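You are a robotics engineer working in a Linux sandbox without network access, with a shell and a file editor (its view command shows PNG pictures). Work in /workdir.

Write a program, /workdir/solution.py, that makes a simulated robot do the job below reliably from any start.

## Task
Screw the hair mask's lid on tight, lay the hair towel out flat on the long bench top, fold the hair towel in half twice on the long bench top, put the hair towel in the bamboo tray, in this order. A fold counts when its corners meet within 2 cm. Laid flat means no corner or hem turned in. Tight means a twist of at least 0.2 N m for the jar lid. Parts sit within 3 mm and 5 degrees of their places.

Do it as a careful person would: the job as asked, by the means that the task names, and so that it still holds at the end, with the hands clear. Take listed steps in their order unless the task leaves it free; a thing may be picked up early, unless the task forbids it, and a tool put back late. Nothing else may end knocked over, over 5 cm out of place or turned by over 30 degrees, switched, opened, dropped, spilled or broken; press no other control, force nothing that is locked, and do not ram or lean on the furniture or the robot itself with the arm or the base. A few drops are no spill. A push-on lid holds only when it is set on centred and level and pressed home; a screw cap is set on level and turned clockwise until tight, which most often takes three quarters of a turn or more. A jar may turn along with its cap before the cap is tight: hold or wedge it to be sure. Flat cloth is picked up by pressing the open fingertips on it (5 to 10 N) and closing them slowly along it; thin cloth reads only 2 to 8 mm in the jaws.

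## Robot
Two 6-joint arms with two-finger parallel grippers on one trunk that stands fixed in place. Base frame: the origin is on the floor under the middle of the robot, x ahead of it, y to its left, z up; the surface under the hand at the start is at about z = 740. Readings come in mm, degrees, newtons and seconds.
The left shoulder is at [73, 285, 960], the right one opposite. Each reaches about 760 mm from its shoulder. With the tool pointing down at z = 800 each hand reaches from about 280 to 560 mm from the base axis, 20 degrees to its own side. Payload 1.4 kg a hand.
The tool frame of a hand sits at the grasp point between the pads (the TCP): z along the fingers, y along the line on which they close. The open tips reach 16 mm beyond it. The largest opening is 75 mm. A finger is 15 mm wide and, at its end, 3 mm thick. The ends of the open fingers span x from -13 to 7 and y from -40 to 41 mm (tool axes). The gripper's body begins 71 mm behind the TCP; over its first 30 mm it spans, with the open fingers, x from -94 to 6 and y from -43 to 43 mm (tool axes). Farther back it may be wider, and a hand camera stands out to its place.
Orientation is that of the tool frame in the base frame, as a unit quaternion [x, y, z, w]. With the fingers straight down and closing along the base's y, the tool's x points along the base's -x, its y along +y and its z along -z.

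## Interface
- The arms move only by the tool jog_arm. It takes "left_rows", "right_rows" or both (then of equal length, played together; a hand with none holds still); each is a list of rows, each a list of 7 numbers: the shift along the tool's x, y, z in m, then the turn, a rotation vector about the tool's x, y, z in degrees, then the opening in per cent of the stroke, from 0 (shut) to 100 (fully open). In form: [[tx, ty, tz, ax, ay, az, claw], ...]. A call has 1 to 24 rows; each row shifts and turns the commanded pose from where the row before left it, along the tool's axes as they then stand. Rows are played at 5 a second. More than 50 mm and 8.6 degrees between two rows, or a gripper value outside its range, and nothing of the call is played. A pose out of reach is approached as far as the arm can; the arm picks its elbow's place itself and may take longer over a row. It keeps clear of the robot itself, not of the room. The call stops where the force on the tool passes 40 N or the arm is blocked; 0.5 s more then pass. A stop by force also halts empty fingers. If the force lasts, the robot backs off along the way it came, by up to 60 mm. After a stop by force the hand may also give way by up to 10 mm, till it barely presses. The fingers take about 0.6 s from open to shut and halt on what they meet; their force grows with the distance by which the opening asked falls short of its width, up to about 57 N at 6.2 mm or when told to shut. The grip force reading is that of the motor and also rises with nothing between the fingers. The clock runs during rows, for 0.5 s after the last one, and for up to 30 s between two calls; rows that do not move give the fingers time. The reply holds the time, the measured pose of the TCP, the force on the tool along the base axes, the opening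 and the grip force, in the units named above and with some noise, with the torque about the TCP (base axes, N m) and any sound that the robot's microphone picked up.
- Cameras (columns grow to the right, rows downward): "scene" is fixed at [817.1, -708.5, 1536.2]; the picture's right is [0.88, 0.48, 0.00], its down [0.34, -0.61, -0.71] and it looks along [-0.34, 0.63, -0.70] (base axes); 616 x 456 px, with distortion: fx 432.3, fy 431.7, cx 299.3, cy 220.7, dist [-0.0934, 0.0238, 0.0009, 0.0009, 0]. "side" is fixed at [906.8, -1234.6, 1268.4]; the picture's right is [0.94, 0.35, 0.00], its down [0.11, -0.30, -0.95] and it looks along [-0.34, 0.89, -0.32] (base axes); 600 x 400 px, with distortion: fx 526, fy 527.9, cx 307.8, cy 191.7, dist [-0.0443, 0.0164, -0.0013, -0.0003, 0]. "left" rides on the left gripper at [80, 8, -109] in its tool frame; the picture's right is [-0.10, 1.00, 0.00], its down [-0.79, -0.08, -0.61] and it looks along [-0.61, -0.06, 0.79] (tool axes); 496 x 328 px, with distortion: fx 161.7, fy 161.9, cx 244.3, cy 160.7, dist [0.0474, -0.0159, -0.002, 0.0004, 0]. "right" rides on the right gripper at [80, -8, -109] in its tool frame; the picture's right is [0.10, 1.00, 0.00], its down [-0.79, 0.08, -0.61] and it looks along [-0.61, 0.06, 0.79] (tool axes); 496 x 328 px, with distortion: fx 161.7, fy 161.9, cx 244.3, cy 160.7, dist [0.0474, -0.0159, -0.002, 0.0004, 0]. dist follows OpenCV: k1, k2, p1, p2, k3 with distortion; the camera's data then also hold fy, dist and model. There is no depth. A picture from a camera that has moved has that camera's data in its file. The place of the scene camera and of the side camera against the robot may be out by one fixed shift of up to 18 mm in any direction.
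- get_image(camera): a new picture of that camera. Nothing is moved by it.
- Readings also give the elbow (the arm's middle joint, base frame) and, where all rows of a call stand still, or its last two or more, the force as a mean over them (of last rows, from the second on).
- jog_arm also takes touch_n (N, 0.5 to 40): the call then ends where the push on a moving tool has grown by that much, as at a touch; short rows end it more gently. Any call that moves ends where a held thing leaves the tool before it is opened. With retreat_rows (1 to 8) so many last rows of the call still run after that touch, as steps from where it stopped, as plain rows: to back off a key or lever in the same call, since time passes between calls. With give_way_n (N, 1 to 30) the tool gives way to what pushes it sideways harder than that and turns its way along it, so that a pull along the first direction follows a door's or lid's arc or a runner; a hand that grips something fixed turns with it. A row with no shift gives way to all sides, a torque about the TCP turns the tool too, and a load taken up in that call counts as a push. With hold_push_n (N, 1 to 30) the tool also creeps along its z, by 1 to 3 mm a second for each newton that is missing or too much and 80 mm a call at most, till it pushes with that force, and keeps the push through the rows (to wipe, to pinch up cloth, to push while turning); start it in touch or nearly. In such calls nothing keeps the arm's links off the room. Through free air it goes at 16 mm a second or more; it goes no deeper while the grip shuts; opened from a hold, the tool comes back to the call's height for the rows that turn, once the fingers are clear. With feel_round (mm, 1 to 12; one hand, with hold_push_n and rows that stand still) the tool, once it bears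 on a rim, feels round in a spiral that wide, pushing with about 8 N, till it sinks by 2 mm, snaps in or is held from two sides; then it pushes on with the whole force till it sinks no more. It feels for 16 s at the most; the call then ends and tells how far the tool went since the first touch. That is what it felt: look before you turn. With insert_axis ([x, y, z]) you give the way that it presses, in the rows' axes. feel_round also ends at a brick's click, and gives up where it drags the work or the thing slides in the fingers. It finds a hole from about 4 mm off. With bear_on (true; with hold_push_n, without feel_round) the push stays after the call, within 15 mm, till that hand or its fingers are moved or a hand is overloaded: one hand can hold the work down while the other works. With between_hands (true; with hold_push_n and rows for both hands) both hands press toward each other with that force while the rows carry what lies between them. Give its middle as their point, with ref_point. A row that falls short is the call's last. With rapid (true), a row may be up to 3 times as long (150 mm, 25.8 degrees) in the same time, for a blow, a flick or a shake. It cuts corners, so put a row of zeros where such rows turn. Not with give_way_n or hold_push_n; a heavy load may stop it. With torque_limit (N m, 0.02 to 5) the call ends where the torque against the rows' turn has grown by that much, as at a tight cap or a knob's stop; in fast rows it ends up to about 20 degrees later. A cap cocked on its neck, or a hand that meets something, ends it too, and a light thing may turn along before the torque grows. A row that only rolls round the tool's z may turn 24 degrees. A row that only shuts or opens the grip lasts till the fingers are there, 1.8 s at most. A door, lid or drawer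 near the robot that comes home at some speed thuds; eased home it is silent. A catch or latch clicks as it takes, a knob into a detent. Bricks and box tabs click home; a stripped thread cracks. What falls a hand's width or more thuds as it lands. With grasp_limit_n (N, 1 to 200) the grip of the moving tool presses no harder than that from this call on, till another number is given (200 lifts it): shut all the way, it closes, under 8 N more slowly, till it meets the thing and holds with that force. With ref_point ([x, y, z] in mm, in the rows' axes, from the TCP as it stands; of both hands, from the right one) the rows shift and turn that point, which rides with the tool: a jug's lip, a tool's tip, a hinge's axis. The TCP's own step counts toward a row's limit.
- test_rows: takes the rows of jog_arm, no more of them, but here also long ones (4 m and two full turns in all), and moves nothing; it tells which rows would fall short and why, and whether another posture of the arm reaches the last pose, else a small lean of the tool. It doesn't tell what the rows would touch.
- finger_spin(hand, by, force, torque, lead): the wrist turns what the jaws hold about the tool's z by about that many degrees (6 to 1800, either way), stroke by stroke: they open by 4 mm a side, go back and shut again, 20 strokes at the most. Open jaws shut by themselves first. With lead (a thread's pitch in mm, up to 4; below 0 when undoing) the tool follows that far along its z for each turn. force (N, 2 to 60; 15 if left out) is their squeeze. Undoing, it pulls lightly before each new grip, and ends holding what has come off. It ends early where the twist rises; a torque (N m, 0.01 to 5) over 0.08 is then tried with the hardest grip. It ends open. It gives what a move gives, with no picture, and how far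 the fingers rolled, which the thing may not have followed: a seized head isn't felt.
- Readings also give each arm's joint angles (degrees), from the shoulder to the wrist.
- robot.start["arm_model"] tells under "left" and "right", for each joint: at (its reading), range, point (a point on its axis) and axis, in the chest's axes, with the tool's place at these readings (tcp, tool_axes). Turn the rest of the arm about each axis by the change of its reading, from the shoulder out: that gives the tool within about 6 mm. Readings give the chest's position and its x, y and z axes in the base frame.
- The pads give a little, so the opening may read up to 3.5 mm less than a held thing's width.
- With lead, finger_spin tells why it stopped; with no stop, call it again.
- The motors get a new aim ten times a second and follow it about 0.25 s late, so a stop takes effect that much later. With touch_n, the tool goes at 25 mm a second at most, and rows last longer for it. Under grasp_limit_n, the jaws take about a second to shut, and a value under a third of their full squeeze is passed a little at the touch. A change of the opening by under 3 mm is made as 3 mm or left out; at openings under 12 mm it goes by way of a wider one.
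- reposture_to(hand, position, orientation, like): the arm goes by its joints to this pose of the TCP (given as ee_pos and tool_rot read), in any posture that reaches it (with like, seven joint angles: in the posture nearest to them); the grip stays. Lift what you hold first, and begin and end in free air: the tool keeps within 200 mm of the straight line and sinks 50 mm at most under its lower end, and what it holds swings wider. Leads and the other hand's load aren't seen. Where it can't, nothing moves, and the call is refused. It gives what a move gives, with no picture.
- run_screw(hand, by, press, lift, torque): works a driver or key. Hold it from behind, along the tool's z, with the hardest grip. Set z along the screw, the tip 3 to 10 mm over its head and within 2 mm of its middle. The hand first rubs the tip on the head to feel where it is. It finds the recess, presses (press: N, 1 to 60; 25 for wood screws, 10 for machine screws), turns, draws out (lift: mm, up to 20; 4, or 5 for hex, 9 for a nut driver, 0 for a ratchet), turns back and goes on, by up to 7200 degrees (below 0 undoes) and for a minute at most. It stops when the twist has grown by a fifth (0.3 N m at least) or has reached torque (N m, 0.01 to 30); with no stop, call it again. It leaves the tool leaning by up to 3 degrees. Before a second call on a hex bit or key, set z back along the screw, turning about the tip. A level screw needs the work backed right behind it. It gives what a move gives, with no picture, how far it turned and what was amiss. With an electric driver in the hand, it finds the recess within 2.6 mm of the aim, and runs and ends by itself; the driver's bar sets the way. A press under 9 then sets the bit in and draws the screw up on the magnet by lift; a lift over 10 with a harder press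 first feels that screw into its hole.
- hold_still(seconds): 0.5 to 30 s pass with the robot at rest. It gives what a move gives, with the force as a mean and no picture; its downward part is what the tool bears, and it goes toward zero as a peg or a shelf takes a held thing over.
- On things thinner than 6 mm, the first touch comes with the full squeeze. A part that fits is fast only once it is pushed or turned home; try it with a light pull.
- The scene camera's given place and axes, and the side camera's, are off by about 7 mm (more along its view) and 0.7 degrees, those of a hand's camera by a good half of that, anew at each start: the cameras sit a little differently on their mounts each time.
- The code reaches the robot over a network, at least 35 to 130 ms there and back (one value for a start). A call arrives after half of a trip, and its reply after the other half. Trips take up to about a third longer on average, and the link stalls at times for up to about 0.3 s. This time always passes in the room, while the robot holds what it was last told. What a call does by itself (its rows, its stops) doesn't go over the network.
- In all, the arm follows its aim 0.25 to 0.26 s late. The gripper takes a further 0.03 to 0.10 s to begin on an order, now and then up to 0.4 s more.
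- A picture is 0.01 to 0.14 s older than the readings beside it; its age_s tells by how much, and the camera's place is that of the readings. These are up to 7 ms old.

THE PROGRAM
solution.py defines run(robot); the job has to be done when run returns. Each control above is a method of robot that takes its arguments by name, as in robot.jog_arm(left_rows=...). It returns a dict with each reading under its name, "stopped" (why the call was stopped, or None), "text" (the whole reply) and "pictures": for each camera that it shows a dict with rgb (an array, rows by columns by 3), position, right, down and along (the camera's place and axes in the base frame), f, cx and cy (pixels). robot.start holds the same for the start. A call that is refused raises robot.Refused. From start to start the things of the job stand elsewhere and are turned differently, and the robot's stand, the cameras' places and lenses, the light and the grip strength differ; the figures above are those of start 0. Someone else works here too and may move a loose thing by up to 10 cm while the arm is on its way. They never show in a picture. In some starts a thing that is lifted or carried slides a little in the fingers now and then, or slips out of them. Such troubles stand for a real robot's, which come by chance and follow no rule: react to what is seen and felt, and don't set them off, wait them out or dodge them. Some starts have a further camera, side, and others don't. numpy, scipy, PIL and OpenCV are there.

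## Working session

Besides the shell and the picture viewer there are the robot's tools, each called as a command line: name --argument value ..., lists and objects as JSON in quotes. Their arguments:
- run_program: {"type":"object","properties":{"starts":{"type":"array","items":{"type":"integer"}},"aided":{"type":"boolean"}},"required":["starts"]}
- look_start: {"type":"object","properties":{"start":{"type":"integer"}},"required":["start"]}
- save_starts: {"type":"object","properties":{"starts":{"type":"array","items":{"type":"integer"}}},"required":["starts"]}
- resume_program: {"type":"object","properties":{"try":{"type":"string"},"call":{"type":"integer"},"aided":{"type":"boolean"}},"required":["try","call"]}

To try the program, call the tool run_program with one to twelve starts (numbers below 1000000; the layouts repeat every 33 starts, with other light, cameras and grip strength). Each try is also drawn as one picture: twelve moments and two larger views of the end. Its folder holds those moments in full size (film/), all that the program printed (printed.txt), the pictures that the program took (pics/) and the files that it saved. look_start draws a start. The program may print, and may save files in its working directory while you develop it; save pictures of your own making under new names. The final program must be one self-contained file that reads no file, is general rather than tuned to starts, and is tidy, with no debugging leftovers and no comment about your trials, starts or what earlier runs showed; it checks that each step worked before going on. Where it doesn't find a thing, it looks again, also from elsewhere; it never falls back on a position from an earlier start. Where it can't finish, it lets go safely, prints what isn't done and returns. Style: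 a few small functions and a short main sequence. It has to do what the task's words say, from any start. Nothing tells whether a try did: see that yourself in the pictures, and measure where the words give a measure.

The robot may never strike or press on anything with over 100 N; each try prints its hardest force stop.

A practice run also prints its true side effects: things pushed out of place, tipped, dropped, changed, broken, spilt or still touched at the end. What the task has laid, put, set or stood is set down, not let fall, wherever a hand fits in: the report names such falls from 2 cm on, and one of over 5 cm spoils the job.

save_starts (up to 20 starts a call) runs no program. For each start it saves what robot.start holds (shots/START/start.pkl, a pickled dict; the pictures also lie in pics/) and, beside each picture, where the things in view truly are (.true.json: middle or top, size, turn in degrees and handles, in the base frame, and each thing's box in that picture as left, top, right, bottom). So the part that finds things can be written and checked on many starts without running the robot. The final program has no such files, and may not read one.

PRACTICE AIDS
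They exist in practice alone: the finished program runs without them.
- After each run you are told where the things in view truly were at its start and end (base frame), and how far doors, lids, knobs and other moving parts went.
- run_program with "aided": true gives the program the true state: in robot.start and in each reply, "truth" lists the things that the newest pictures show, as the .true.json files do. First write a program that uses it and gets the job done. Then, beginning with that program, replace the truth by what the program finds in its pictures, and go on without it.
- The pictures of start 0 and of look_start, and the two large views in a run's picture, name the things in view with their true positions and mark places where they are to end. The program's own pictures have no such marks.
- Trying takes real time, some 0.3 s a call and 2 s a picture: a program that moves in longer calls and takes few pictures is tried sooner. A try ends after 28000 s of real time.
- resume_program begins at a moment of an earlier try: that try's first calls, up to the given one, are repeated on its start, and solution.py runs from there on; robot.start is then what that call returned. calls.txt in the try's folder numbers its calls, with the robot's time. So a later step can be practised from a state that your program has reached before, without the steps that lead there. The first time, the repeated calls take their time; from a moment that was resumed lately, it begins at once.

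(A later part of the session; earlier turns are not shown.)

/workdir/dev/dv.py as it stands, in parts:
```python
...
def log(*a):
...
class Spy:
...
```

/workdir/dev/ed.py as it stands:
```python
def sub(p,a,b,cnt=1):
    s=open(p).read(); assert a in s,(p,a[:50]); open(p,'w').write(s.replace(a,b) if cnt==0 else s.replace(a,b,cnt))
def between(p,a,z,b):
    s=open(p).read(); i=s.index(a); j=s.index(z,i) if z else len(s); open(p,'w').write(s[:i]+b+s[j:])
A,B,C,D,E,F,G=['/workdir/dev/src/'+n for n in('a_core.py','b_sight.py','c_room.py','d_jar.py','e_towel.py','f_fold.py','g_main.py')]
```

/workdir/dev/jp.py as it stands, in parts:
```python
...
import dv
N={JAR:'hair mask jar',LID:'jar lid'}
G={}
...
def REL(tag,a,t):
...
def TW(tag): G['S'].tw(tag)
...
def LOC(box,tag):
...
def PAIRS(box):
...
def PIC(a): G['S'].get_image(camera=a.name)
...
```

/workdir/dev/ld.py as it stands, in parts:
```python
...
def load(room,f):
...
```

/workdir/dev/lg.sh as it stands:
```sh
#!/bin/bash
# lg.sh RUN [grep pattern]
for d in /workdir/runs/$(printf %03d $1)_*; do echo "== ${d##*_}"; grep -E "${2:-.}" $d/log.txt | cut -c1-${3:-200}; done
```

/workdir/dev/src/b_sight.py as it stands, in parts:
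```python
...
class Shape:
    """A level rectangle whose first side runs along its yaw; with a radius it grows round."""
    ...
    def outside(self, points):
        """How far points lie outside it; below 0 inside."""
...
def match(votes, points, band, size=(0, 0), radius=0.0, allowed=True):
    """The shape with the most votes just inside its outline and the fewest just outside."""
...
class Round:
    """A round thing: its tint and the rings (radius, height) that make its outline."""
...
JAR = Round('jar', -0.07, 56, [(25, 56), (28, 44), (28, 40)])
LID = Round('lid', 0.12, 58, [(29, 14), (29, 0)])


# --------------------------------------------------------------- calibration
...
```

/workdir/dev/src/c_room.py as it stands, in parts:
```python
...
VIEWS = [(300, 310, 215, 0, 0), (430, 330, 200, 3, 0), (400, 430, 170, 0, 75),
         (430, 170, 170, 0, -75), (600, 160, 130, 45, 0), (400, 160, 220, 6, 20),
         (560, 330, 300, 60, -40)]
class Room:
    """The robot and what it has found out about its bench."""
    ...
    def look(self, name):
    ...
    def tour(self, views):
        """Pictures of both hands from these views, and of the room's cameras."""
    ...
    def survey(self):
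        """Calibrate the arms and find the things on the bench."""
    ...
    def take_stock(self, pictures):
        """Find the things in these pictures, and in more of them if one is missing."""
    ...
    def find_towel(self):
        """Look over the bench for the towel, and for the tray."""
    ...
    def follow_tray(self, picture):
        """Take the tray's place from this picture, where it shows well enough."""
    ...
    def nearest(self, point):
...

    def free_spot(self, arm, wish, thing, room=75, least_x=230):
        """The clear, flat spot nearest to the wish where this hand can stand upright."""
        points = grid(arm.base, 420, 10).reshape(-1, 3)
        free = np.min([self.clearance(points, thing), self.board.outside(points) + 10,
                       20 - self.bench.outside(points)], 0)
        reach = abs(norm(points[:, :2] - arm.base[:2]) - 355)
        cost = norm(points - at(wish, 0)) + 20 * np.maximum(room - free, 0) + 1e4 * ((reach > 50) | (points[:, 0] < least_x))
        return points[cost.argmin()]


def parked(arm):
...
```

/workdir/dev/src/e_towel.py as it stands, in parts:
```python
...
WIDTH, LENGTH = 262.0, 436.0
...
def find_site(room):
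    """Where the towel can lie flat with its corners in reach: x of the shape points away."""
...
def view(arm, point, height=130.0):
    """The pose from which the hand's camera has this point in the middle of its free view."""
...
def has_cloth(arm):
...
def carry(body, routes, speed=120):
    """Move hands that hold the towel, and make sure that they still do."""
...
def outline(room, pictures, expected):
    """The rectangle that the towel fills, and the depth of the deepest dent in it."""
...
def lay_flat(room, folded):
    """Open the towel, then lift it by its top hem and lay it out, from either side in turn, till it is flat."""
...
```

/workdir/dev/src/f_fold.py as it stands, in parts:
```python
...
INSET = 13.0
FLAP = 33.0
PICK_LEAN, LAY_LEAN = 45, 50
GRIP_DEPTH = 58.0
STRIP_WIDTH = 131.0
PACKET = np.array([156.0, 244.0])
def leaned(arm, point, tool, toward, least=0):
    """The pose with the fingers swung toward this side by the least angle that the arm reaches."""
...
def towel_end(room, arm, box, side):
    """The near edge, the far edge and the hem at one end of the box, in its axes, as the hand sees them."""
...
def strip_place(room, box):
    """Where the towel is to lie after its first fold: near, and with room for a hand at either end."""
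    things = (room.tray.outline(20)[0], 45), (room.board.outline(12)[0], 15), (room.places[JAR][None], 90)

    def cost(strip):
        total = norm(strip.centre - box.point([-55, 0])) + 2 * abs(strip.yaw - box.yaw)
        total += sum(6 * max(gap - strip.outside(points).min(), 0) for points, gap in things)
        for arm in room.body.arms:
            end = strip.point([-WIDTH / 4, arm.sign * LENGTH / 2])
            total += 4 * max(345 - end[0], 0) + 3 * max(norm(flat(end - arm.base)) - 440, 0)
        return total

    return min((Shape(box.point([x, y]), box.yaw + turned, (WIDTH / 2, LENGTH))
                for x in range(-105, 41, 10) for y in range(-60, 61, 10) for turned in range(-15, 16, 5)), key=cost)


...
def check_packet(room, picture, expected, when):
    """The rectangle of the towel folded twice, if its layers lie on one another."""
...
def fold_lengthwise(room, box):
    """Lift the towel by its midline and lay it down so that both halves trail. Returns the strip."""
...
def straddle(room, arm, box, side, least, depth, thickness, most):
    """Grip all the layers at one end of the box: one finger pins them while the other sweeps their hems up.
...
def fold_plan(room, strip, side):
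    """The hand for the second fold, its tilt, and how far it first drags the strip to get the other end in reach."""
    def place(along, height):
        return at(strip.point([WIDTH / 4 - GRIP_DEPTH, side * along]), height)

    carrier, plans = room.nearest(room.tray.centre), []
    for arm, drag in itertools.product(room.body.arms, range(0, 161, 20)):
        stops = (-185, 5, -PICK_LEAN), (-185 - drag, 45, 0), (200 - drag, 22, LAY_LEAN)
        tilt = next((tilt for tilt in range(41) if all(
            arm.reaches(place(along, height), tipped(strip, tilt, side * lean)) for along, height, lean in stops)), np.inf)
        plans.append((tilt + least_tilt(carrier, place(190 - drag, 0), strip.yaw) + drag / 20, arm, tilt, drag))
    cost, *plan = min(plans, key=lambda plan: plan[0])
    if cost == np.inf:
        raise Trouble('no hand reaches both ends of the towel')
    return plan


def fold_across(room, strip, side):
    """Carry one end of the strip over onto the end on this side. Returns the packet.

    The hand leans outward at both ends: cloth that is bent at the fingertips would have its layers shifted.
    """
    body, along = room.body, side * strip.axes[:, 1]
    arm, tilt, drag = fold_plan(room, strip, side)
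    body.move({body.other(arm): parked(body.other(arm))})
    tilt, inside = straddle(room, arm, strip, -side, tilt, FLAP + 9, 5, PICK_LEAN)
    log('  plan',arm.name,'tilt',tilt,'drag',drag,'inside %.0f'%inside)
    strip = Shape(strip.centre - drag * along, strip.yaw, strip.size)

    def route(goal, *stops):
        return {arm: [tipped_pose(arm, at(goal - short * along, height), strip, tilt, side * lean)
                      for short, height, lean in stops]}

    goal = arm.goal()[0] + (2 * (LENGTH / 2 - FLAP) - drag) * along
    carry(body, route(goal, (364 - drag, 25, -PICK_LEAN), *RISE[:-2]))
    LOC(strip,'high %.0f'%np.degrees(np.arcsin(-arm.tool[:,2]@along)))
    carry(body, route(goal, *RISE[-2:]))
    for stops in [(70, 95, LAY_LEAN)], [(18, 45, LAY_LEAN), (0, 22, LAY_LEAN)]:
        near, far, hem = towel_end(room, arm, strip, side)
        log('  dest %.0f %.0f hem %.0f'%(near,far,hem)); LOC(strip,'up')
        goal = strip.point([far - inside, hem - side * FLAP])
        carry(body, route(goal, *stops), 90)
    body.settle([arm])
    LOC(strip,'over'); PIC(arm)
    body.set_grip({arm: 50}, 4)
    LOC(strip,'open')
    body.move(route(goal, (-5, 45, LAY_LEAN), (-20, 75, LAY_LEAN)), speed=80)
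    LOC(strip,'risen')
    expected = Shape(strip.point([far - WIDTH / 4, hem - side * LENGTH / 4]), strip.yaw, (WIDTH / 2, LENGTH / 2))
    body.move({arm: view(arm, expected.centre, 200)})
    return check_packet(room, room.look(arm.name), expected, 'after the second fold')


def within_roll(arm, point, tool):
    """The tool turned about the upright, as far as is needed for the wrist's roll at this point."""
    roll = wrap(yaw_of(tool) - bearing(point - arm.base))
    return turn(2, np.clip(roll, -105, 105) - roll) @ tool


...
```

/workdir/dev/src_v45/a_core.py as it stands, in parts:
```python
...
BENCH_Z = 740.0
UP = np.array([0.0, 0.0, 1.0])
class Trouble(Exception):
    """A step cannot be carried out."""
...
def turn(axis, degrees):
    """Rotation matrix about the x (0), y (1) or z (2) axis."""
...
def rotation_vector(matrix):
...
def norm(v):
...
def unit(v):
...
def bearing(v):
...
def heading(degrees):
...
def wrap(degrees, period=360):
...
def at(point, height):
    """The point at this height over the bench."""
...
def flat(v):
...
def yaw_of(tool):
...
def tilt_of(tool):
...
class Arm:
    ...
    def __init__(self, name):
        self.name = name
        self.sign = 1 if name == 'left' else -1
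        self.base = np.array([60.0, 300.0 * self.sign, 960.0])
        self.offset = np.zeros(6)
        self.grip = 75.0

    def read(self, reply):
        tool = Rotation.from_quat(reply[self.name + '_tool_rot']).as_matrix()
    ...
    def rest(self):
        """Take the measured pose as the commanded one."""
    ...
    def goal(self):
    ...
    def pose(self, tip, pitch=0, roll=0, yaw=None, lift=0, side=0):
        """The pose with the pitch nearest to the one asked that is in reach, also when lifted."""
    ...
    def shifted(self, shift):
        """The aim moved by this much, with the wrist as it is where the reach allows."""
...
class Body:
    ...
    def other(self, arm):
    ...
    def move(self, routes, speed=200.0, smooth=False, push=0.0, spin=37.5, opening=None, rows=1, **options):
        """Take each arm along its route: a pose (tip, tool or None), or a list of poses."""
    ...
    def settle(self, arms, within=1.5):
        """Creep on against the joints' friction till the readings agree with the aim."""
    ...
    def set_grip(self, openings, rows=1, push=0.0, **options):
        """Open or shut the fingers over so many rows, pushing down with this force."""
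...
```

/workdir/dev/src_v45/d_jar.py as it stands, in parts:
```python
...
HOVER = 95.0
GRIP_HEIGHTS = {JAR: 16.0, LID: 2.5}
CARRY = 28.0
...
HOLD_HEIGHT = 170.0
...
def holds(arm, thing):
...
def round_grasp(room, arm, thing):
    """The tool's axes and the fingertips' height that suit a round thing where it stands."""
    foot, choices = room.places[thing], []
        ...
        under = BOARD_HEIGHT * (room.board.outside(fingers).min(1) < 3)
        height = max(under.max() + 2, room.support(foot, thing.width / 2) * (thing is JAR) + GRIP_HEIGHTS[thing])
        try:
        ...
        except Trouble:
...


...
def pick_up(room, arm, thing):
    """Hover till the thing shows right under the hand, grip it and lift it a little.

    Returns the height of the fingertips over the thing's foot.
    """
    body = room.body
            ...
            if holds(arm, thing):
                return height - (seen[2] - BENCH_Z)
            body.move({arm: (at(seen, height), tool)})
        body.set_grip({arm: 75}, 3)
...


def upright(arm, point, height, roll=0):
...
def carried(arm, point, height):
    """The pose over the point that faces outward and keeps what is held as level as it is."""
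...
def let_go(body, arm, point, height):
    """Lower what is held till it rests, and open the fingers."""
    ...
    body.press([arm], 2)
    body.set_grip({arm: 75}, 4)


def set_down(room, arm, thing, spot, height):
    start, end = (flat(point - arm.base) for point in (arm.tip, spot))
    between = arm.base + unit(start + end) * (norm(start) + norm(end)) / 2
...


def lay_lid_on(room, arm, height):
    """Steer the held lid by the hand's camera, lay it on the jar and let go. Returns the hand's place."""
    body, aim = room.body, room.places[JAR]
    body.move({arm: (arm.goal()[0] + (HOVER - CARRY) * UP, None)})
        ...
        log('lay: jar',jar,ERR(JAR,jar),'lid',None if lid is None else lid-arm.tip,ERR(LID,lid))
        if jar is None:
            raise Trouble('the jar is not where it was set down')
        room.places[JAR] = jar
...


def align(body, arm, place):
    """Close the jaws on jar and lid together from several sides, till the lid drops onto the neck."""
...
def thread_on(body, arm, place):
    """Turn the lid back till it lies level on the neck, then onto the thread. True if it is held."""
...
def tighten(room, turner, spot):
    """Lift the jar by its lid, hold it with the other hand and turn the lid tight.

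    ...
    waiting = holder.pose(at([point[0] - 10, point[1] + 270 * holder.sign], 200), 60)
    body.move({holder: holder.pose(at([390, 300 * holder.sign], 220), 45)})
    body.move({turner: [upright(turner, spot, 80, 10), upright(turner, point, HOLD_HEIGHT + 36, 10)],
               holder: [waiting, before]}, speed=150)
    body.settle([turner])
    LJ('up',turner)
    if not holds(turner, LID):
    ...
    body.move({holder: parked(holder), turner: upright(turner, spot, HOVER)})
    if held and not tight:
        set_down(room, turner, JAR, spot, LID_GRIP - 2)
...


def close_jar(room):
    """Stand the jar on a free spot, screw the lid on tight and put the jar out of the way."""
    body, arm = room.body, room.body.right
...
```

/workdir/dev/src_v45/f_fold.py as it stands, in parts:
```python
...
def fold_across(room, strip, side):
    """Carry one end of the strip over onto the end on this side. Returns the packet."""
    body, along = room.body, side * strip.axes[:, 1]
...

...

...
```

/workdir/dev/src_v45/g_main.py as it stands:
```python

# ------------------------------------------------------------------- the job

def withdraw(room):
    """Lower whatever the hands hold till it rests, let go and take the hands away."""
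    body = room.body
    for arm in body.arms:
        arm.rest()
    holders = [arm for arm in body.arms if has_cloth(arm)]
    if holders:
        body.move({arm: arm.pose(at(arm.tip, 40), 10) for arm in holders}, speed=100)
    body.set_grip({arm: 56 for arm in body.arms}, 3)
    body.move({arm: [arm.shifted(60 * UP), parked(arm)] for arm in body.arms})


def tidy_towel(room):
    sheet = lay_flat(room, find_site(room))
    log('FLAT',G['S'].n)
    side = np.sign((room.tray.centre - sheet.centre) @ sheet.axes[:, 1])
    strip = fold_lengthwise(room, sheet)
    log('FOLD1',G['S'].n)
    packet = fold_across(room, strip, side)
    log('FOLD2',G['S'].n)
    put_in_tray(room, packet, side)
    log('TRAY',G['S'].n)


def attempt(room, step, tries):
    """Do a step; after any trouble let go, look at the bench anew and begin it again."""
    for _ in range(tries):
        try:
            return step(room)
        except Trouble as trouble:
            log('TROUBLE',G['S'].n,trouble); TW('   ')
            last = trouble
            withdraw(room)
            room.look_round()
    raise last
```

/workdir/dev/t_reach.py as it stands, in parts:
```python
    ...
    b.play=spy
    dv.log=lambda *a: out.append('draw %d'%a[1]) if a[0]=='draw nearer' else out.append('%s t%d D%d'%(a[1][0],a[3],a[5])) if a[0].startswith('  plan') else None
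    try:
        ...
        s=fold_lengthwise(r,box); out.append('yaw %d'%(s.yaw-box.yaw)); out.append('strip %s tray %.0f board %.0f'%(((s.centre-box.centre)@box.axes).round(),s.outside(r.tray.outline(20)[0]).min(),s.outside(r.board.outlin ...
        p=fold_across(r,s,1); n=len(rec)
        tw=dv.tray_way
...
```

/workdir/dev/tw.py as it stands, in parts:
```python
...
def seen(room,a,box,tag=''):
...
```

View /tmp/v.png

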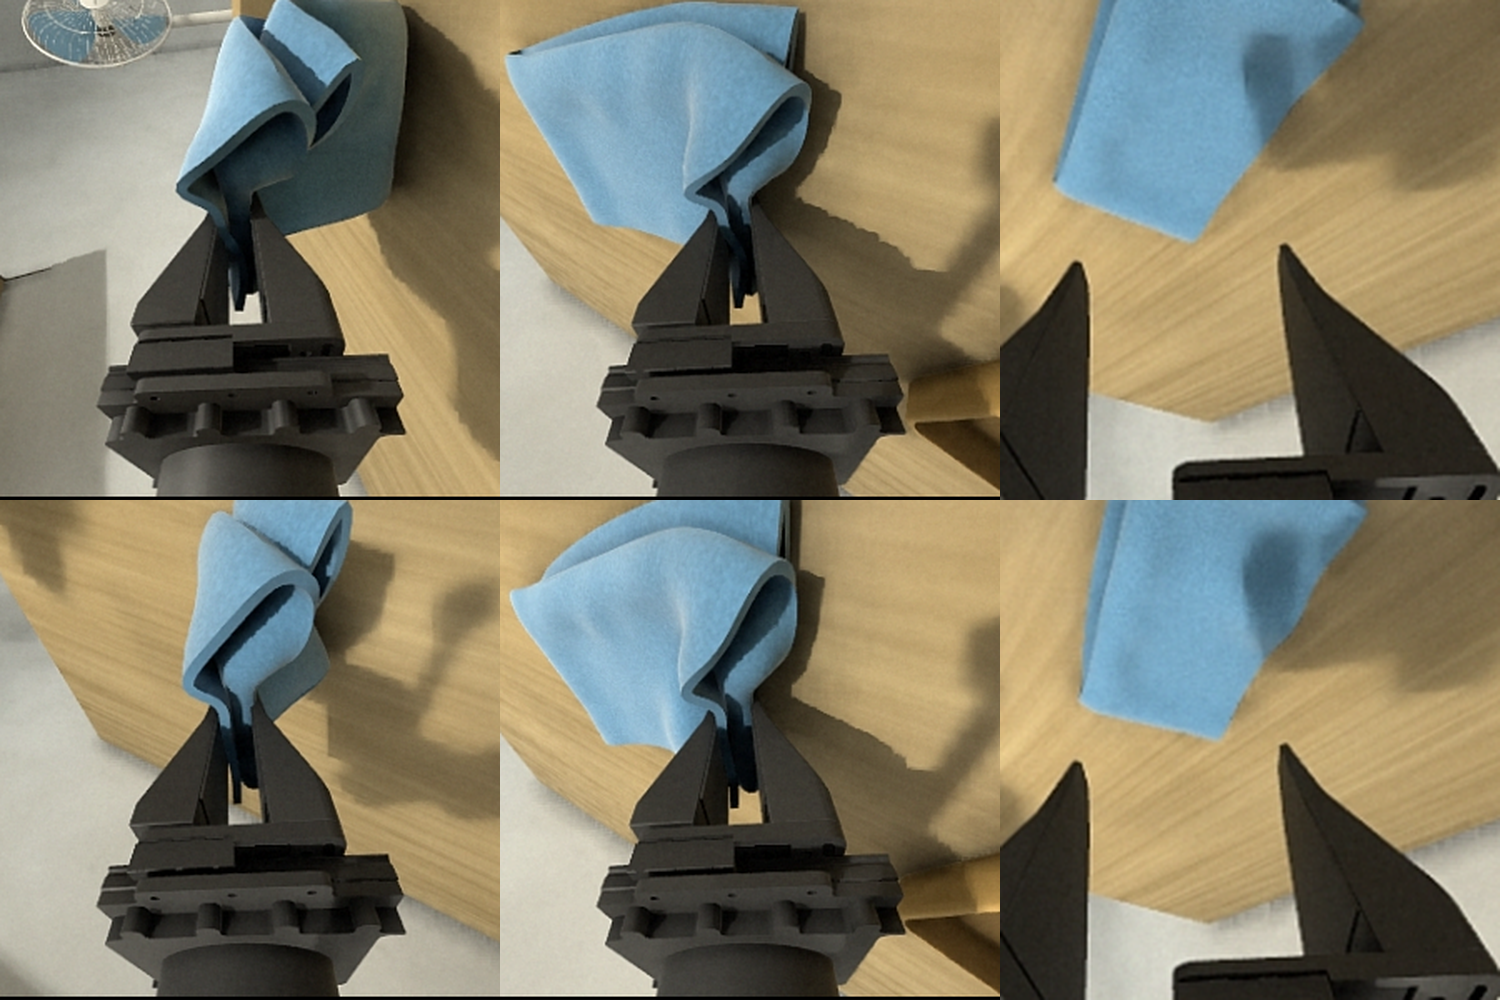

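```bash
cd /workdir; bash dev/lg.sh 22 'up \[|set jar|holder|laid' 200 | head -24; cat dev/fake.py | head -60; cat dev/t_site.py | head -30
```

```text
== start10
set jar gap 74.9 obj-tip [  5.3 -10.   14.2] tilt 0 tip [317.7  -9.   13.8] miss [-2.3  1.  -1.2]
laid [59] lid-jar [ 0.  0. 29.] tilts 0 0 yaws 59.0 -40.0 jar-tip [ 4.2 -9.6] tip [317.8  -9.4  55.8] roll 0.0 Tz -0.03 gap 74.9 
up [103] lid-jar [ 0.  0. 26.] tilts 0 0 yaws 86.0 16.0 jar-tip [ 2.4 -3.4] tip [400.6 -99.6 205.5] roll 9.7 Tz 0.01 gap 56.6 
holder 54.7 [-3.4 -3.4 -1.9]
set jar gap 74.9 obj-tip [  5.7  -5.8 -19.2] tilt 0 tip [371.3 -61.2  47.2] miss [ 1.3 -1.2 -0.8]
== start22
set jar gap 74.8 obj-tip [ 8.2 -8.4 15.8] tilt 0 tip [ 379.8 -129.6   12.2] miss [-0.2  0.4 -2.8]
laid [77] lid-jar [ 0.  0. 29.] tilts 0 0 yaws 95.0 55.0 jar-tip [ 1.8 -9. ] tip [ 385.2 -129.    51. ] roll 0.1 Tz 0.03 gap 75.0 
up [119] lid-jar [ 0.  0. 26.] tilts 0 0 yaws 140.0 114.0 jar-tip [ 1.9 -6.6] tip [ 370.1 -149.4  206. ] roll 9.7 Tz 0.03 gap 56.3 
holder 54.3 [-1.  -1.3 -1.9]
set jar gap 74.8 obj-tip [  8.   23.6 -22.5] tilt 0 tip [ 230.  -601.6   50.5] miss [ 0.  -1.6  2.5]
== start24
set jar gap 75.0 obj-tip [ 3.4 -6.9 14.4] tilt 0 tip [ 376.6 -131.1   13.6] miss [-3.4 -1.1 -1.4]
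laid [74] lid-jar [ 0.  0. 29.] tilts 0 0 yaws -121.0 -20.0 jar-tip [ 3.7 -5.7] tip [ 375.3 -132.3   53.3] roll 0.3 Tz -0.05 gap 75.0 
up [119] lid-jar [ 0.  0. 25.] tilts 0 0 yaws -78.0 59.0 jar-tip [-0.8 -5. ] tip [ 369.8 -150.   206.1] roll 9.9 Tz -0.03 gap 56.8 
holder 54.6 [-2.1 -1.5 -1.6]
set jar gap 74.8 obj-tip [ 10.9   7.3 -20.9] tilt 0 tip [ 259.1 -581.3   48.9] miss [-0.9 -1.3  0.9]
== start28
set jar gap 75.1 obj-tip [-3.8 -6.2 14.2] tilt 0 tip [378.8 -89.8  13.8] miss [-1.2  0.2 -1.2]
laid [69] lid-jar [ 0.  0. 29.] tilts 0 0 yaws 175.0 -165.0 jar-tip [ 0.  -1.6] tip [375.  -95.4  49.3] roll -0.2 Tz -0.01 gap 75.1 
up [109] lid-jar [ 0.  0. 26.] tilts 0 0 yaws -145.0 -104.0 jar-tip [-4.6 -2.2] tip [ 369.6 -150.8  205.1] roll 9.8 Tz 0.03 gap 56.6 
holder 54.8 [-2.5 -1.3 -1.9]
set jar gap 74.7 obj-tip [  2.1   3.5 -19.5] tilt 0 tip [ 269.9 -530.5   47.5] miss [-0.1 -0.5 -0.5]
"""kinematic stand-in for the robot: replays pictures, to catch plain errors and reach failures"""
from dv import *
class Fake:
    class Refused(Exception): pass
    def __init__(s,start):
        s.start=start; s.r={k:v for k,v in start.items() if k!='pictures'}; s.r['stopped']=None; s.r['text']=''; s.t=0
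    def jog_arm(s,left_rows=None,right_rows=None,**k):
        if left_rows and right_rows: assert len(left_rows)==len(right_rows)
        for n,rows in(('left',left_rows),('right',right_rows)):
            if not rows: continue
            assert len(rows)<=24
            p=np.array(s.r[n+'_ee_pos']); R=Rotation.from_quat(s.r[n+'_tool_rot']).as_matrix()
            for r in rows: p=p+R@r[:3]*1000; R=R@rotation(r[3:6])
            s.r[n+'_ee_pos']=p; s.r[n+'_tool_rot']=Rotation.from_matrix(R).as_quat(); s.r[n+'_finger_gap']=max(r[6]*.75,s.hold)
        s.r['stopped']='torque' if 'torque_limit' in k else None; s.r['right_wrist_torque']=[0,0,.7]; s.t+=len(left_rows or right_rows)/5+.6; s.r['time_s']=s.t
        return dict(s.r)
    hold=56
    def hold_still(s,seconds): return dict(s.r)
    def get_image(s,camera): return {'pictures':{camera:s.start['pictures'][camera]}}
    def test_rows(s,**k): return {'text':''}
import sys; sys.path.insert(0,'/workdir/dev')
from dv import *; import json
class B:
    arms=[Arm("left"),Arm("right")]; left,right=arms
    other=staticmethod(lambda a: B.left if a is B.right else B.right)
def rooms():
  for s in range(33):
    T={}
    for k in (s,s+33):
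      for f in glob.glob('/workdir/shots/%d/**/*.true.json'%k,recursive=True):
        for t in (lambda d:d if isinstance(d,list) else d['things'])(json.load(open(f))): T[t['name']]=t
    if 'bamboo tray' not in T: T['bamboo tray']=dict(centre=T['towel basket']['top'],yaw=T['towel basket']['yaw']) if 'towel basket' in T else None
    if not T['bamboo tray']: continue
    r=Room.__new__(Room); r.body=B
    r.bench=Shape(T['long bench top']['top'],T['long bench top']['yaw']+90,BENCH_SIZE)
    r.tray=Shape(T['bamboo tray']['centre'],T['bamboo tray']['yaw']+90,TRAY_SIZE); r.board=Shape(T['jar board']['centre'],T['jar board']['yaw'],BOARD_SIZE)
    c=np.array(T['hair towel']['corners'])[:,:2]; ce,sz,yw=cv2.minAreaRect(c.astype(np.float32)); r.heap=Shape(ce,yw,sz); r.places={}
    r.places[JAR]=r.free_spot(B.arms[1],[180,-600],JAR,55)
    yield s,r
if __name__=='__main__':
  for s,r in rooms():
    S=find_site(r); hem=S.outline(11)[0]
    print(s,S.centre[:2],S.yaw,'tray %.0f board %.0f jar %.0f'%(r.tray.outside(hem).min(),r.board.outside(hem).min(),norm(hem-r.places[JAR]).min()),r.places[JAR][:2],'far',np.array([norm((S.point([116,195*a.sign])-a.base)[:2]) for a in B.arms]).round(),'near',np.array([norm((S.point([-116,195*a.sign])-a.base)[:2]) for a in B.arms]).round())
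```

```bash
cd /workdir/dev; cp -r src src_v62; cat > _e.py <<'EOF'
from ed import *
# ---- core / sight / room
sub(A,'''        self.grip = 75.0
''','''        self.grip = 75.0
        self.load = None
''')
sub(B,'''LID = Round('lid', 0.12, 58, [(29, 14), (29, 0)])
''','''LID = Round('lid', 0.12, 58, [(29, 14), (29, 0)])
CLOSED = Round('closed jar', 0.12, 58, [(29, 61), (29, 47)])
''')
sub(C,'''    def free_spot(''','''    def crowding(self, shape, tray_gap):
        """How far the things on the bench reach into the room that a towel of this shape needs."""
        things = (self.tray.outline(20)[0], tray_gap), (self.board.outline(12)[0], 15), (self.places[CLOSED][None], 90)
        return sum(max(gap - shape.outside(points).min(), 0) for points, gap in things)

    def free_spot(''')
sub(C,'def crowding(self, shape, tray_gap)','def crowding(self, shape)'); sub(C,'(self.tray.outline(20)[0], tray_gap)','(self.tray.outline(20)[0], 45)')
sub(E,'room.places[JAR]','room.places[CLOSED]')
# ---- jar
sub(D,'GRIP_HEIGHTS = {JAR: 16.0, LID: 2.5}','GRIP_HEIGHTS = {JAR: 16.0, LID: 2.5, CLOSED: 49.0}')
sub(D,'* (thing is JAR) +','* (thing is not LID) +')
sub(D,'''grip it and lift it a little.

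    Returns the height of the fingertips over the thing's foot.
    """''','''grip it and lift it a little.

    The arm's load is then the thing, with the height of the fingertips over its foot.
    """''')
sub(D,'''                return height - (seen[2] - BENCH_Z)
''','''                arm.load = thing, height - (seen[2] - BENCH_Z)
                return
''')
sub(D,'''    body.set_grip({arm: 75}, 4)


def set_down''','''    body.set_grip({arm: 75}, 4)
    arm.load = None


def set_down''')
between(D,'def set_down','def lay_lid_on','''def set_down(room, arm, spot):
    """Carry the load low over the bench and stand it on the spot. False if it was lost on the way."""
    thing, height = arm.load
    start, end = (flat(point - arm.base) for point in (arm.tip, spot))
    between = arm.base + unit(start + end) * (norm(start) + norm(end)) / 2
    room.body.move({arm: [carried(arm, point, height + CARRY) for point in (between, spot)]},
                   speed=150, smooth=True)
    kept = holds(arm, thing)
    if kept:
        let_go(room.body, arm, spot, height)
    room.places[thing], arm.load = spot, None
    REL('set',arm,thing)
    room.body.move({arm: upright(arm, spot, HOVER + 20 * (thing is CLOSED))})
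    return kept


def bring(room, arm, thing, spot):
    """Move a round thing to the spot; it may be in the hand already."""
    for _ in range(3):
        if not arm.load:
            pick_up(room, arm, thing)
        if set_down(room, arm, spot):
            return
    raise Trouble('the %s keeps slipping out of the hand' % thing.name)


''')
sub(D,'def lay_lid_on(room, arm, height):','def lay_lid_on(room, arm):')
sub(D,'body, aim = room.body, room.places[JAR]','body, aim, height = room.body, room.places[JAR], arm.load[1]')
sub(D,'''        if jar is None:
            raise''','''        if not holds(arm, LID):
            raise Trouble('the lid slipped out of the hand')
        if jar is None:
            raise''')
between(D,'''    body.move({holder: holder.pose(at([390''','''    body.settle([turner])''','''    body.move({holder: holder.pose(at([390, 300 * holder.sign], 220), 45)})
    turner.load = CLOSED, GRIP_HEIGHTS[CLOSED]
    body.move({turner: [upright(turner, spot, 80, 10), upright(turner, point, HOLD_HEIGHT + 36, 10)],
               holder: [waiting, before]}, speed=150)
''')
between(D,'''    if held and not tight:''',None,'''    if not held:
        turner.load = LID, GRIP_HEIGHTS[LID]
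    elif not tight:
        raise Trouble('the lid does not get tight')
    return tight


def close_jar(room, again):
    """Stand the jar on a free spot, screw the lid on tight and put the jar out of the way."""
    body, arm = room.body, room.body.right
    if again:
        room.take_stock(room.tour(VIEWS))
    body.move({body.left: parked(body.left), arm: arm.pose(at([400, -300], 170))})
    bring(room, arm, JAR, room.free_spot(arm, [380, -130], JAR, 100, 300))
    pick_up(room, arm, LID)
    if room.board.outside(room.places[LID]) < LID.width / 2 + 5:
        arm.load = LID, arm.load[1] + 2
        bring(room, arm, LID, room.free_spot(arm, room.places[LID], LID, 95))
        pick_up(room, arm, LID)
    for _ in range(3):
        place = lay_lid_on(room, arm)
        align(body, arm, place)
        if not thread_on(body, arm, place):
            raise Trouble('the lid fell off the jar')
        if tighten(room, arm, at(place, 0)):
            room.places = {CLOSED: at(place, 0)}
            return
    raise Trouble('the lid does not take to the thread')


def stow_jar(room, again):
    """Stand the closed jar where the towel will not touch it."""
    arm = room.body.right
    if again:
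        room.take_stock(room.tour(VIEWS))
    bring(room, arm, CLOSED, room.free_spot(arm, [180, -600], CLOSED, 55))
''')
sub(D,'screw the lid on tight and put the jar out of the way."""','lay the lid on it and screw it tight. The jar stays in the hand."""')
# ---- folds
between(F,'FLAP = 33.0','STRIP_WIDTH','''FLAP = 35.0
LEAN = 15
GRIP_DEPTH = 52.0
''')
between(F,'''    things = (room.tray.outline(20)[0], 45)''','''        for arm in room.body.arms:''','''    def cost(strip):
        total = norm(strip.centre - box.point([-55, 0])) + 2 * abs(strip.yaw - box.yaw) + 6 * room.crowding(strip)
''')
sub(F,'(-185, 5, -PICK_LEAN), (-185 - drag, 45, 0), (200 - drag, 22, LAY_LEAN)','(-185, 5, -LEAN), (-185 - drag, 45, 0), (200 - drag, 22, LEAN)')
sub(F,'''Returns the packet.

    The hand leans outward at both ends: cloth that is bent at the fingertips would have its layers shifted.
    """''','''Returns the packet."""''')
sub(F,'FLAP + 9, 5, PICK_LEAN)','42, 5, LEAN)')
between(F,"    carry(body, route(goal, (364 - drag","        near, far, hem = towel_end(room, arm, strip, side)",'''    carry(body, route(goal, (360 - drag, 25, -LEAN), (364, 45, -10), (316, 95, 0), (190, 150, 0), (140, 135, 10)))
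    for stops in [(70, 95, LEAN)], [(18, 45, LEAN), (0, 22, LEAN)]:
''')
sub(F,'(-5, 45, LAY_LEAN), (-20, 75, LAY_LEAN)','(-5, 45, LEAN), (-20, 75, LEAN)')
sub(F,"LOC(strip,'over'); PIC(arm)","LOC(strip,'over')")
sub(F,"    LOC(strip,'open')\n","");sub(F,"    LOC(strip,'risen')\n","")
between(F,'def within_roll',None,'''# ---------------------------------------------------------------- the packet

# The hand's way (along the packet from its middle, height) as it lays the hanging packet down and lets go.
LAYING = (-124, 235), (-124, 187), (-69, 160), (1, 95), (41, 36), (56, 20), (83, 20), (83, 110)


def lift_packet(room, arm, packet, side):
    """Grip all four layers at the open end and lift till the packet hangs.

    Returns the tool's axes as they would be with the open end toward x.
    """
    outward = side * packet.axes[:, 1]
    straddle(room, arm, packet, side, 0, 62, 10, 30)
    start, tool = arm.goal()
    carry(room.body, {arm: [leaned(arm, at(start - back * outward, height), tool, unit(flat(start - arm.base)))
                            for back, height in ((2, 30), (16, 120), (36, 235))]})
    LOC(packet,'up')
    return turn(2, -bearing(outward)) @ tool


def laying_way(arm, tool, place, side, toward):
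    """The poses that lay the hanging packet on the place, and how far the hand must swing to reach them."""
    outward, poses = side * place.axes[:, 1], []
    for along, height in LAYING:
        point, held = at(place.centre + along * outward, height), turn(2, bearing(outward)) @ tool
        roll = wrap(yaw_of(held) - bearing(point - arm.base))
        try:
            poses.append(leaned(arm, point, turn(2, np.clip(roll, -105, 105) - roll) @ held, toward))
        except Trouble:
            return None, np.inf
    return poses, max(norm(rotation_vector(pose[1] @ held.T)) for pose in poses[1:-1])


def best_way(choices):
    """Of (cost, place, poses), the poses and the place that cost least."""
    cost, place, poses = min(choices, key=lambda choice: choice[0])
    if cost == np.inf:
        raise Trouble('the place for the towel is out of reach')
    return poses, place


def bench_way(room, arm, tool, packet, side):
    """The way to lay the packet on the bench again, near its old place."""
    choices = []
    for x, y in itertools.product(range(-75, 1, 25), range(-60, 91, 30)):
        place = Shape(packet.point([x, side * y]), packet.yaw, (WIDTH / 2, LENGTH / 2))
        poses, swing = laying_way(arm, tool, place, side, unit(flat(place.point([0, -124 * side]) - arm.base)))
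        cramped = room.crowding(place) + max(370 - place.point([0, side * LENGTH / 4])[0], 0)
        choices.append((swing + norm([x, y]) / 20 + 2 * cramped, place, poses))
    return best_way(choices)


def tray_way(room, arm, tool, side):
    """The way to lay the packet in the tray, with its open end away from the arm."""
    tray, choices = room.tray, []
    axis = bearing(tray.centre - arm.base) + wrap(tray.yaw - bearing(tray.centre - arm.base), 180)
    for turned, shift in itertools.product(range(-12, 13, 4), range(-20, 21, 10)):
        place = Shape(tray.centre + shift * heading(axis), axis + turned - 90 * side, (WIDTH / 2, LENGTH / 2))
        poses, swing = laying_way(arm, tool, place, side, heading(axis + turned))
        cramped = max(240 - norm(flat(place.point([0, -124 * side]) - arm.base)), 0)
        choices.append((abs(turned) + abs(shift) / 3 + cramped + swing / 2, place, poses))
    return best_way(choices)


def lay_packet(room, arm, poses, place):
    """Draw the hanging packet down, let go and take a picture of it."""
    body = room.body
    carry(body, {arm: poses[:-2]}, 100)
    body.settle([arm])
    LOC(place,'over')
    body.move({arm: poses[-2]}, opening=70, rows=8)
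    body.move({arm: [poses[-1], view(arm, place.centre, 200)]}, speed=120)
    return room.look(arm.name)


def square_up(room, packet, side):
    """The outer layer of a fold falls short. Hanging the packet and laying it down again evens its layers."""
    body, arm = room.body, room.nearest(room.tray.centre)
    body.move({body.other(arm): parked(body.other(arm))})
    poses, place = bench_way(room, arm, lift_packet(room, arm, packet, side), packet, side)
    log('  bench way',(place.centre-packet.centre)@packet.axes,[round(tilt_of(t)) for p,t in poses])
    return check_packet(room, lay_packet(room, arm, poses, place), place, 'on the bench')


def put_in_tray(room, packet, side):
    """Lift the packet by its open end and lay it in the tray."""
    body, arm = room.body, room.nearest(room.tray.centre)
    body.move({arm: view(arm, room.tray.centre, 220)})
    room.follow_tray(room.look(arm.name))
    tool = lift_packet(room, arm, packet, side)
    carry(body, {arm: tray_way(room, arm, tool, side)[0][0]})
    room.follow_tray(room.look(arm.name))
    poses, place = tray_way(room, arm, tool, side)
    picture = lay_packet(room, arm, poses, place)
    room.follow_tray(picture)
    if room.tray.outside(check_packet(room, picture, place, 'in the tray').outline(8)[0]).max() > 0:
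        raise Trouble('the towel hangs over the rim of the tray')
''')
open(G,'w').write('''

# ------------------------------------------------------------------- the job

def tidy_towel(room, again):
    """Lay the towel flat, fold it twice and put it in the tray."""
    room.find_towel()
    room.site, room.slack = find_site(room), 2 * again
    sheet = lay_flat(room, folded=again > 0)
    log('FLAT',G['S'].n)
    side = np.sign((room.tray.centre - sheet.centre) @ sheet.axes[:, 1])
    strip = fold_lengthwise(room, sheet)
    log('FOLD1',G['S'].n)
    packet = square_up(room, fold_across(room, strip, side), side)
    log('FOLD2',G['S'].n)
    put_in_tray(room, packet, side)
    log('TRAY',G['S'].n)


def withdraw(room):
    """Set down whatever the hands hold, let go and take the hands away."""
    body = room.body
    for arm in body.arms:
        arm.rest()
    for arm in sorted(body.arms, key=lambda arm: bool(arm.load or has_cloth(arm))):
        if arm.load and holds(arm, arm.load[0]):
            set_down(room, arm, room.free_spot(arm, arm.tip, arm.load[0]))
        elif room.site and has_cloth(arm) and not has_cloth(body.other(arm)):
            spot = room.site.point([-60, 170 * arm.sign])
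            body.move({arm: [arm.shifted(60 * UP), arm.pose(at(spot, 250), 10), arm.pose(at(spot, 30), 10)]})
        elif has_cloth(arm):
            body.move({arm: arm.pose(at(arm.tip, 30), 10) for arm in body.arms}, speed=100)
        arm.load = None
        body.set_grip({arm: 75}, 3)
        body.move({arm: [arm.shifted(70 * UP), parked(arm)]})


def attempt(room, step, tries):
    """Do a step. After any trouble let go, and begin the step anew."""
    for again in range(tries):
        try:
            return step(room, again)
        except (Trouble, room.robot.Refused) as trouble:
            log('TROUBLE',G['S'].n,trouble); TW('   ')
            withdraw(room)
            if again == tries - 1:
                raise


def run(robot):
    room = Room(robot)
    undone = ['the lid is not screwed on tight', 'the towel is not laid flat, folded twice and put in the tray']
    try:
        room.survey()
        attempt(room, close_jar, 3)
        undone.pop(0)
        attempt(room, stow_jar, 2)
        attempt(room, tidy_towel, 6)
        room.body.move({arm: parked(arm) for arm in room.body.arms})
    except (Trouble, robot.Refused) as trouble:
        print('Stopped, as %s: %s.' % (trouble, '; '.join(undone)))
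''')
EOF
python _e.py && sed -i 's/r.places\[JAR\]=r.free_spot(B.arms\[1\],\[180,-600\],JAR,55)/r.places[CLOSED]=r.free_spot(B.arms[1],[180,-600],CLOSED,55)/; s/r.places\[JAR\]/r.places[CLOSED]/g' t_site.py && sed -i "s/N={JAR:'hair mask jar',LID:'jar lid'}/N={JAR:'hair mask jar',LID:'jar lid',CLOSED:'hair mask jar'}/" jp.py
python - <<'EOF'
s=open('t_reach.py').read()
s=s.replace("""p=fold_across(r,s,1); n=len(rec)""","""p=fold_across(r,s,1); p=square_up(r,p,1); n=len(rec)""")
s=s.replace("""if a[0].startswith('  plan') else None""","""if a[0].startswith('  plan') else out.append('bench %s %s'%(a[1].round(),a[2][:6:2])) if a[0].startswith('  bench') else None""")
open('t_reach.py','w').write(s)
EOF
export OMP_NUM_THREADS=1 OPENBLAS_NUM_THREADS=1; (time python t_reach.py 10 $(seq 0 2 32) > /tmp/a.txt 2>&1) 2>&1 | grep real & python t_reach.py 10 $(seq 1 2 31) > /tmp/b.txt 2>&1; wait; cat /tmp/a.txt /tmp/b.txt | sort -n | cut -c1-220
```

```text
real	0m27.157s
0 yaw -10 strip [-55.  -0.] tray 76 board 33 r t9 D100 bench [-25.  90.] [32, 30, 30] turned 0 shift 0 r0 253 x0 313 lean -12 roll -80 leeway -0.1 t 161
1 yaw -10 strip [-55.  -0.] tray 72 board 22 r t8 D80 bench [-25.  90.] [32, 30, 30] turned 0 shift 0 r0 254 x0 312 lean -12 roll -69 leeway 0.9 t 159
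2 draw 30 yaw 0 strip [-65. -20.] tray 48 board 14 r t26 D80 bench [-50.  60.] [32, 30, 30] turned 0 shift 0 r0 303 x0 363 lean -2 roll -73 leeway 2.4 t 177
3 yaw -9 strip [-45.   0.] tray 61 board 13 r t4 D0 bench [-25.   0.] [49, 34, 30] turned 0 shift 0 r0 270 x0 305 lean -10 roll -62 leeway 2.2 t 161
4 yaw -15 strip [-35.   0.] tray 77 board 47 r t0 D0 bench [-25.  30.] [43, 30, 30] turned 0 shift 0 r0 304 x0 341 lean -4 roll -61 leeway 1.8 t 160
5 yaw -4 strip [-55.   0.] tray 61 board 28 r t13 D100 bench [-50.  60.] [34, 30, 30] turned 0 shift 0 r0 258 x0 317 lean -12 roll -67 leeway 1.6 t 172
6 yaw -15 strip [-35. -20.] tray 99 board 26 r t2 D40 bench [-25.  90.] [34, 30, 30] turned 0 shift 0 r0 258 x0 313 lean -12 roll -69 leeway 2.0 t 160
7 draw 10 yaw -10 strip [-35.  10.] tray 49 board 16 r t9 D0 bench [-25.   0.] [40, 30, 30] turned 0 shift 0 r0 315 x0 368 lean -0 roll -72 leeway 2.0 t 178
8 yaw -10 strip [-45.  -0.] tray 70 board 35 r t4 D80 bench [-25.  90.] [33, 30, 30] turned 0 shift 20 r0 244 x0 300 lean -14 roll -68 leeway 2.2 t 159
9 yaw -5 strip [-35.   0.] tray 48 board 15 r t10 D0 bench [-50.   0.] [47, 32, 30] turned 0 shift 0 r0 297 x0 334 lean -4 roll -61 leeway 3.0 t 160
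10 yaw 5 strip [-5.  0.] tray 74 board 11 l t0 D0 bench [0. 0.] [30, 30, 30] TROUBLE the place for the towel is out of reach in ['put_in_tray', 't2']
11 yaw -9 strip [-55.  -0.] tray 99 board 16 r t6 D80 bench [-25.  90.] [34, 30, 30] turned 0 shift 0 r0 284 x0 341 lean -10 roll -98 leeway -0.3 t 173
12 draw 5 yaw -4 strip [-55.   0.] tray 88 board 27 r t10 D20 bench [-50.  60.] [34, 30, 30] turned 0 shift 0 r0 270 x0 329 lean -14 roll -99 leeway 1.6 t 189
13 yaw 0 strip [-55.   0.] tray 85 board 32 r t14 D20 bench [-50.  60.] [34, 30, 30] turned 0 shift 0 r0 292 x0 352 lean -8 roll -98 leeway 0.7 t 172
14 yaw -4 strip [-55.   0.] tray 85 board 38 r t10 D120 bench [-25.  90.] [34, 30, 30] turned 0 shift 0 r0 286 x0 341 lean -8 roll -93 leeway 1.8 t 172
15 yaw -5 strip [-45.   0.] tray 44 board 55 r t9 D80 bench [-25.  60.] [37, 30, 30] turned 0 shift 0 r0 291 x0 346 lean -8 roll -56 leeway 1.5 t 162
16 yaw -10 strip [-45. -10.] tray 86 board 30 r t5 D60 bench [-25.  90.] [34, 30, 30] turned 0 shift 0 r0 267 x0 325 lean -10 roll -69 leeway -1.7 t 170
17 yaw -10 strip [-35.   0.] tray 57 board 54 r t3 D0 bench [-25.   0.] [44, 30, 30] turned 0 shift 20 r0 199 x0 241 lean -22 roll -68 leeway 2.1 t 161
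18 yaw -10 strip [-15.  -0.] tray 48 board 45 r t0 D0 bench [-25.   0.] [53, 37, 30] turned 0 shift 0 r0 274 x0 296 lean -10 roll -67 leeway 1.8 t 154
19 yaw -9 strip [-55.  -0.] tray 90 board 34 r t7 D80 bench [-25.  90.] [34, 30, 30] turned 0 shift 0 r0 290 x0 349 lean -6 roll -88 leeway 2.0 t 161
20 draw 10 yaw 0 strip [-55.  -0.] tray 80 board 31 r t10 D80 bench [-50.  60.] [36, 30, 30] turned 0 shift 0 r0 332 x0 391 lean 2 roll -94 leeway 2.8 t 181
21 draw 5 yaw -9 strip [-55.  -0.] tray 89 board 28 r t10 D100 bench [-50.  60.] [36, 30, 30] turned 0 shift 0 r0 241 x0 295 lean -16 roll -95 leeway 1.8 t 190
22 yaw -15 strip [-35.  10.] tray 65 board 16 r t0 D0 bench [-25.   0.] [49, 34, 30] turned 0 shift 10 r0 244 x0 274 lean -16 roll -61 leeway 2.0 t 154
23 yaw -5 strip [-45.   0.] tray 74 board 54 r t11 D100 bench [-50.  60.] [34, 30, 30] turned 0 shift 0 r0 255 x0 314 lean -12 roll -80 leeway 1.7 t 165
24 yaw -15 strip [-55.  -0.] tray 90 board 19 r t5 D40 bench [-25.  90.] [32, 30, 30] turned 0 shift 0 r0 284 x0 341 lean -8 roll -75 leeway 1.8 t 159
25 yaw -15 strip [-55.   0.] tray 84 board 39 r t2 D40 bench [-25.  60.] [37, 30, 30] turned 0 shift 10 r0 236 x0 290 lean -16 roll -71 leeway 2.0 t 160
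26 yaw -10 strip [-55.  -0.] tray 97 board 16 r t7 D100 bench [-25.  90.] [32, 30, 30] turned 0 shift 0 r0 313 x0 363 lean -8 roll -106 leeway -1.0 t 162
27 yaw -10 strip [-45. -10.] tray 79 board 28 r t0 D20 bench [-25.  30.] [42, 30, 30] turned 0 shift 10 r0 242 x0 284 lean -16 roll -65 leeway 1.9 t 160
28 yaw -5 strip [-55.  -0.] tray 73 board 32 r t9 D80 bench [-50.  60.] [34, 30, 30] turned 0 shift 0 r0 237 x0 294 lean -18 roll -97 leeway 2.4 t 163
29 yaw -15 strip [-45.   0.] tray 57 board 23 r t4 D60 bench [-50.  60.] [35, 30, 30] turned 0 shift 0 r0 290 x0 338 lean -8 roll -57 leeway 2.1 t 159
30 yaw -15 strip [-35. -10.] tray 88 board 47 r t4 D0 bench [-25.  30.] [43, 30, 30] turned 0 shift 0 r0 305 x0 348 lean -4 roll -56 leeway 1.9 t 160
31 draw 5 yaw -9 strip [-55.  -0.] tray 94 board 29 r t11 D100 bench [-50.  60.] [34, 30, 30] turned 0 shift 0 r0 294 x0 345 lean -10 roll -100 leeway 2.0 t 190
32 yaw -10 strip [-55.  -0.] tray 86 board 42 r t6 D80 bench [-25.  90.] [34, 30, 30] turned 0 shift 0 r0 283 x0 343 lean -10 roll -94 leeway 1.8 t 161
```

```bash
cd /workdir/dev; cat > build.py <<'EOF'
"""src pieces -> one file without the development calls"""
import glob,re,ast,sys,builtins
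text=''.join(open(f).read() for f in sorted(glob.glob('/workdir/dev/src/*.py')))
keep=[l for l in text.split('\n') if not re.match(r'\s*((if|for) [^:]*: )?(log|REL|LJ|TW|LOC|PAIRS|PIC)\(',l)]
text='\n'.join(keep); tree=ast.parse(text)
stored={n.id for n in ast.walk(tree) if isinstance(n,ast.Name) and isinstance(n.ctx,ast.Store)}|{n.name for n in ast.walk(tree) if isinstance(n,(ast.FunctionDef,ast.ClassDef,ast.ExceptHandler))}|{a.arg for a in ast.walk(tree) if isinstance(a,ast.arg)}|{(a.asname or a.name) for a in ast.walk(tree) if isinstance(a,ast.alias)}
used={n.id for n in ast.walk(tree) if isinstance(n,ast.Name) and isinstance(n.ctx,ast.Load)}|{n.attr for n in ast.walk(tree) if isinstance(n,ast.Attribute)}
names={n.id for n in ast.walk(tree) if isinstance(n,ast.Name) and isinstance(n.ctx,ast.Load)}
print('undefined',names-stored-set(dir(builtins)),'unused',stored-used-{None,'_','run','__init__'})
print('lines',len(keep),'long',[i+1 for i,l in enumerate(keep) if len(l)>120])
open(sys.argv[1] if len(sys.argv)>1 else '/workdir/solution.py','w').write(text)
EOF
python build.py /tmp/built.py
cat > job_all.py <<'EOF'
import sys; sys.path.insert(0,'/workdir/dev')
import dv,jp,traceback
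def run(robot):
    S=dv.Spy(robot); jp.G['S']=S
    init=dv.Room.__init__
    def made(room,r): init(room,r); jp.G['b']=room.body
    dv.Room.__init__=made
    try: dv.run(S)
    except Exception: dv.log('ERROR',*[l.strip()[-90:] for l in traceback.format_exc().split('\n') if 'File' in l or ': ' in l][-4:])
    dv.log('END',S.n,'t %.0f'%S.t)
EOF
cp job_all.py ../solution.py; cd ..; python - <<'EOF'
import sys; sys.path.insert(0,'/workdir/dev')
import dv,jp
print('ok')
EOF
```

```text
undefined set() unused {'wait'}
lines 1832 long [783, 1607, 1648]
ok
```

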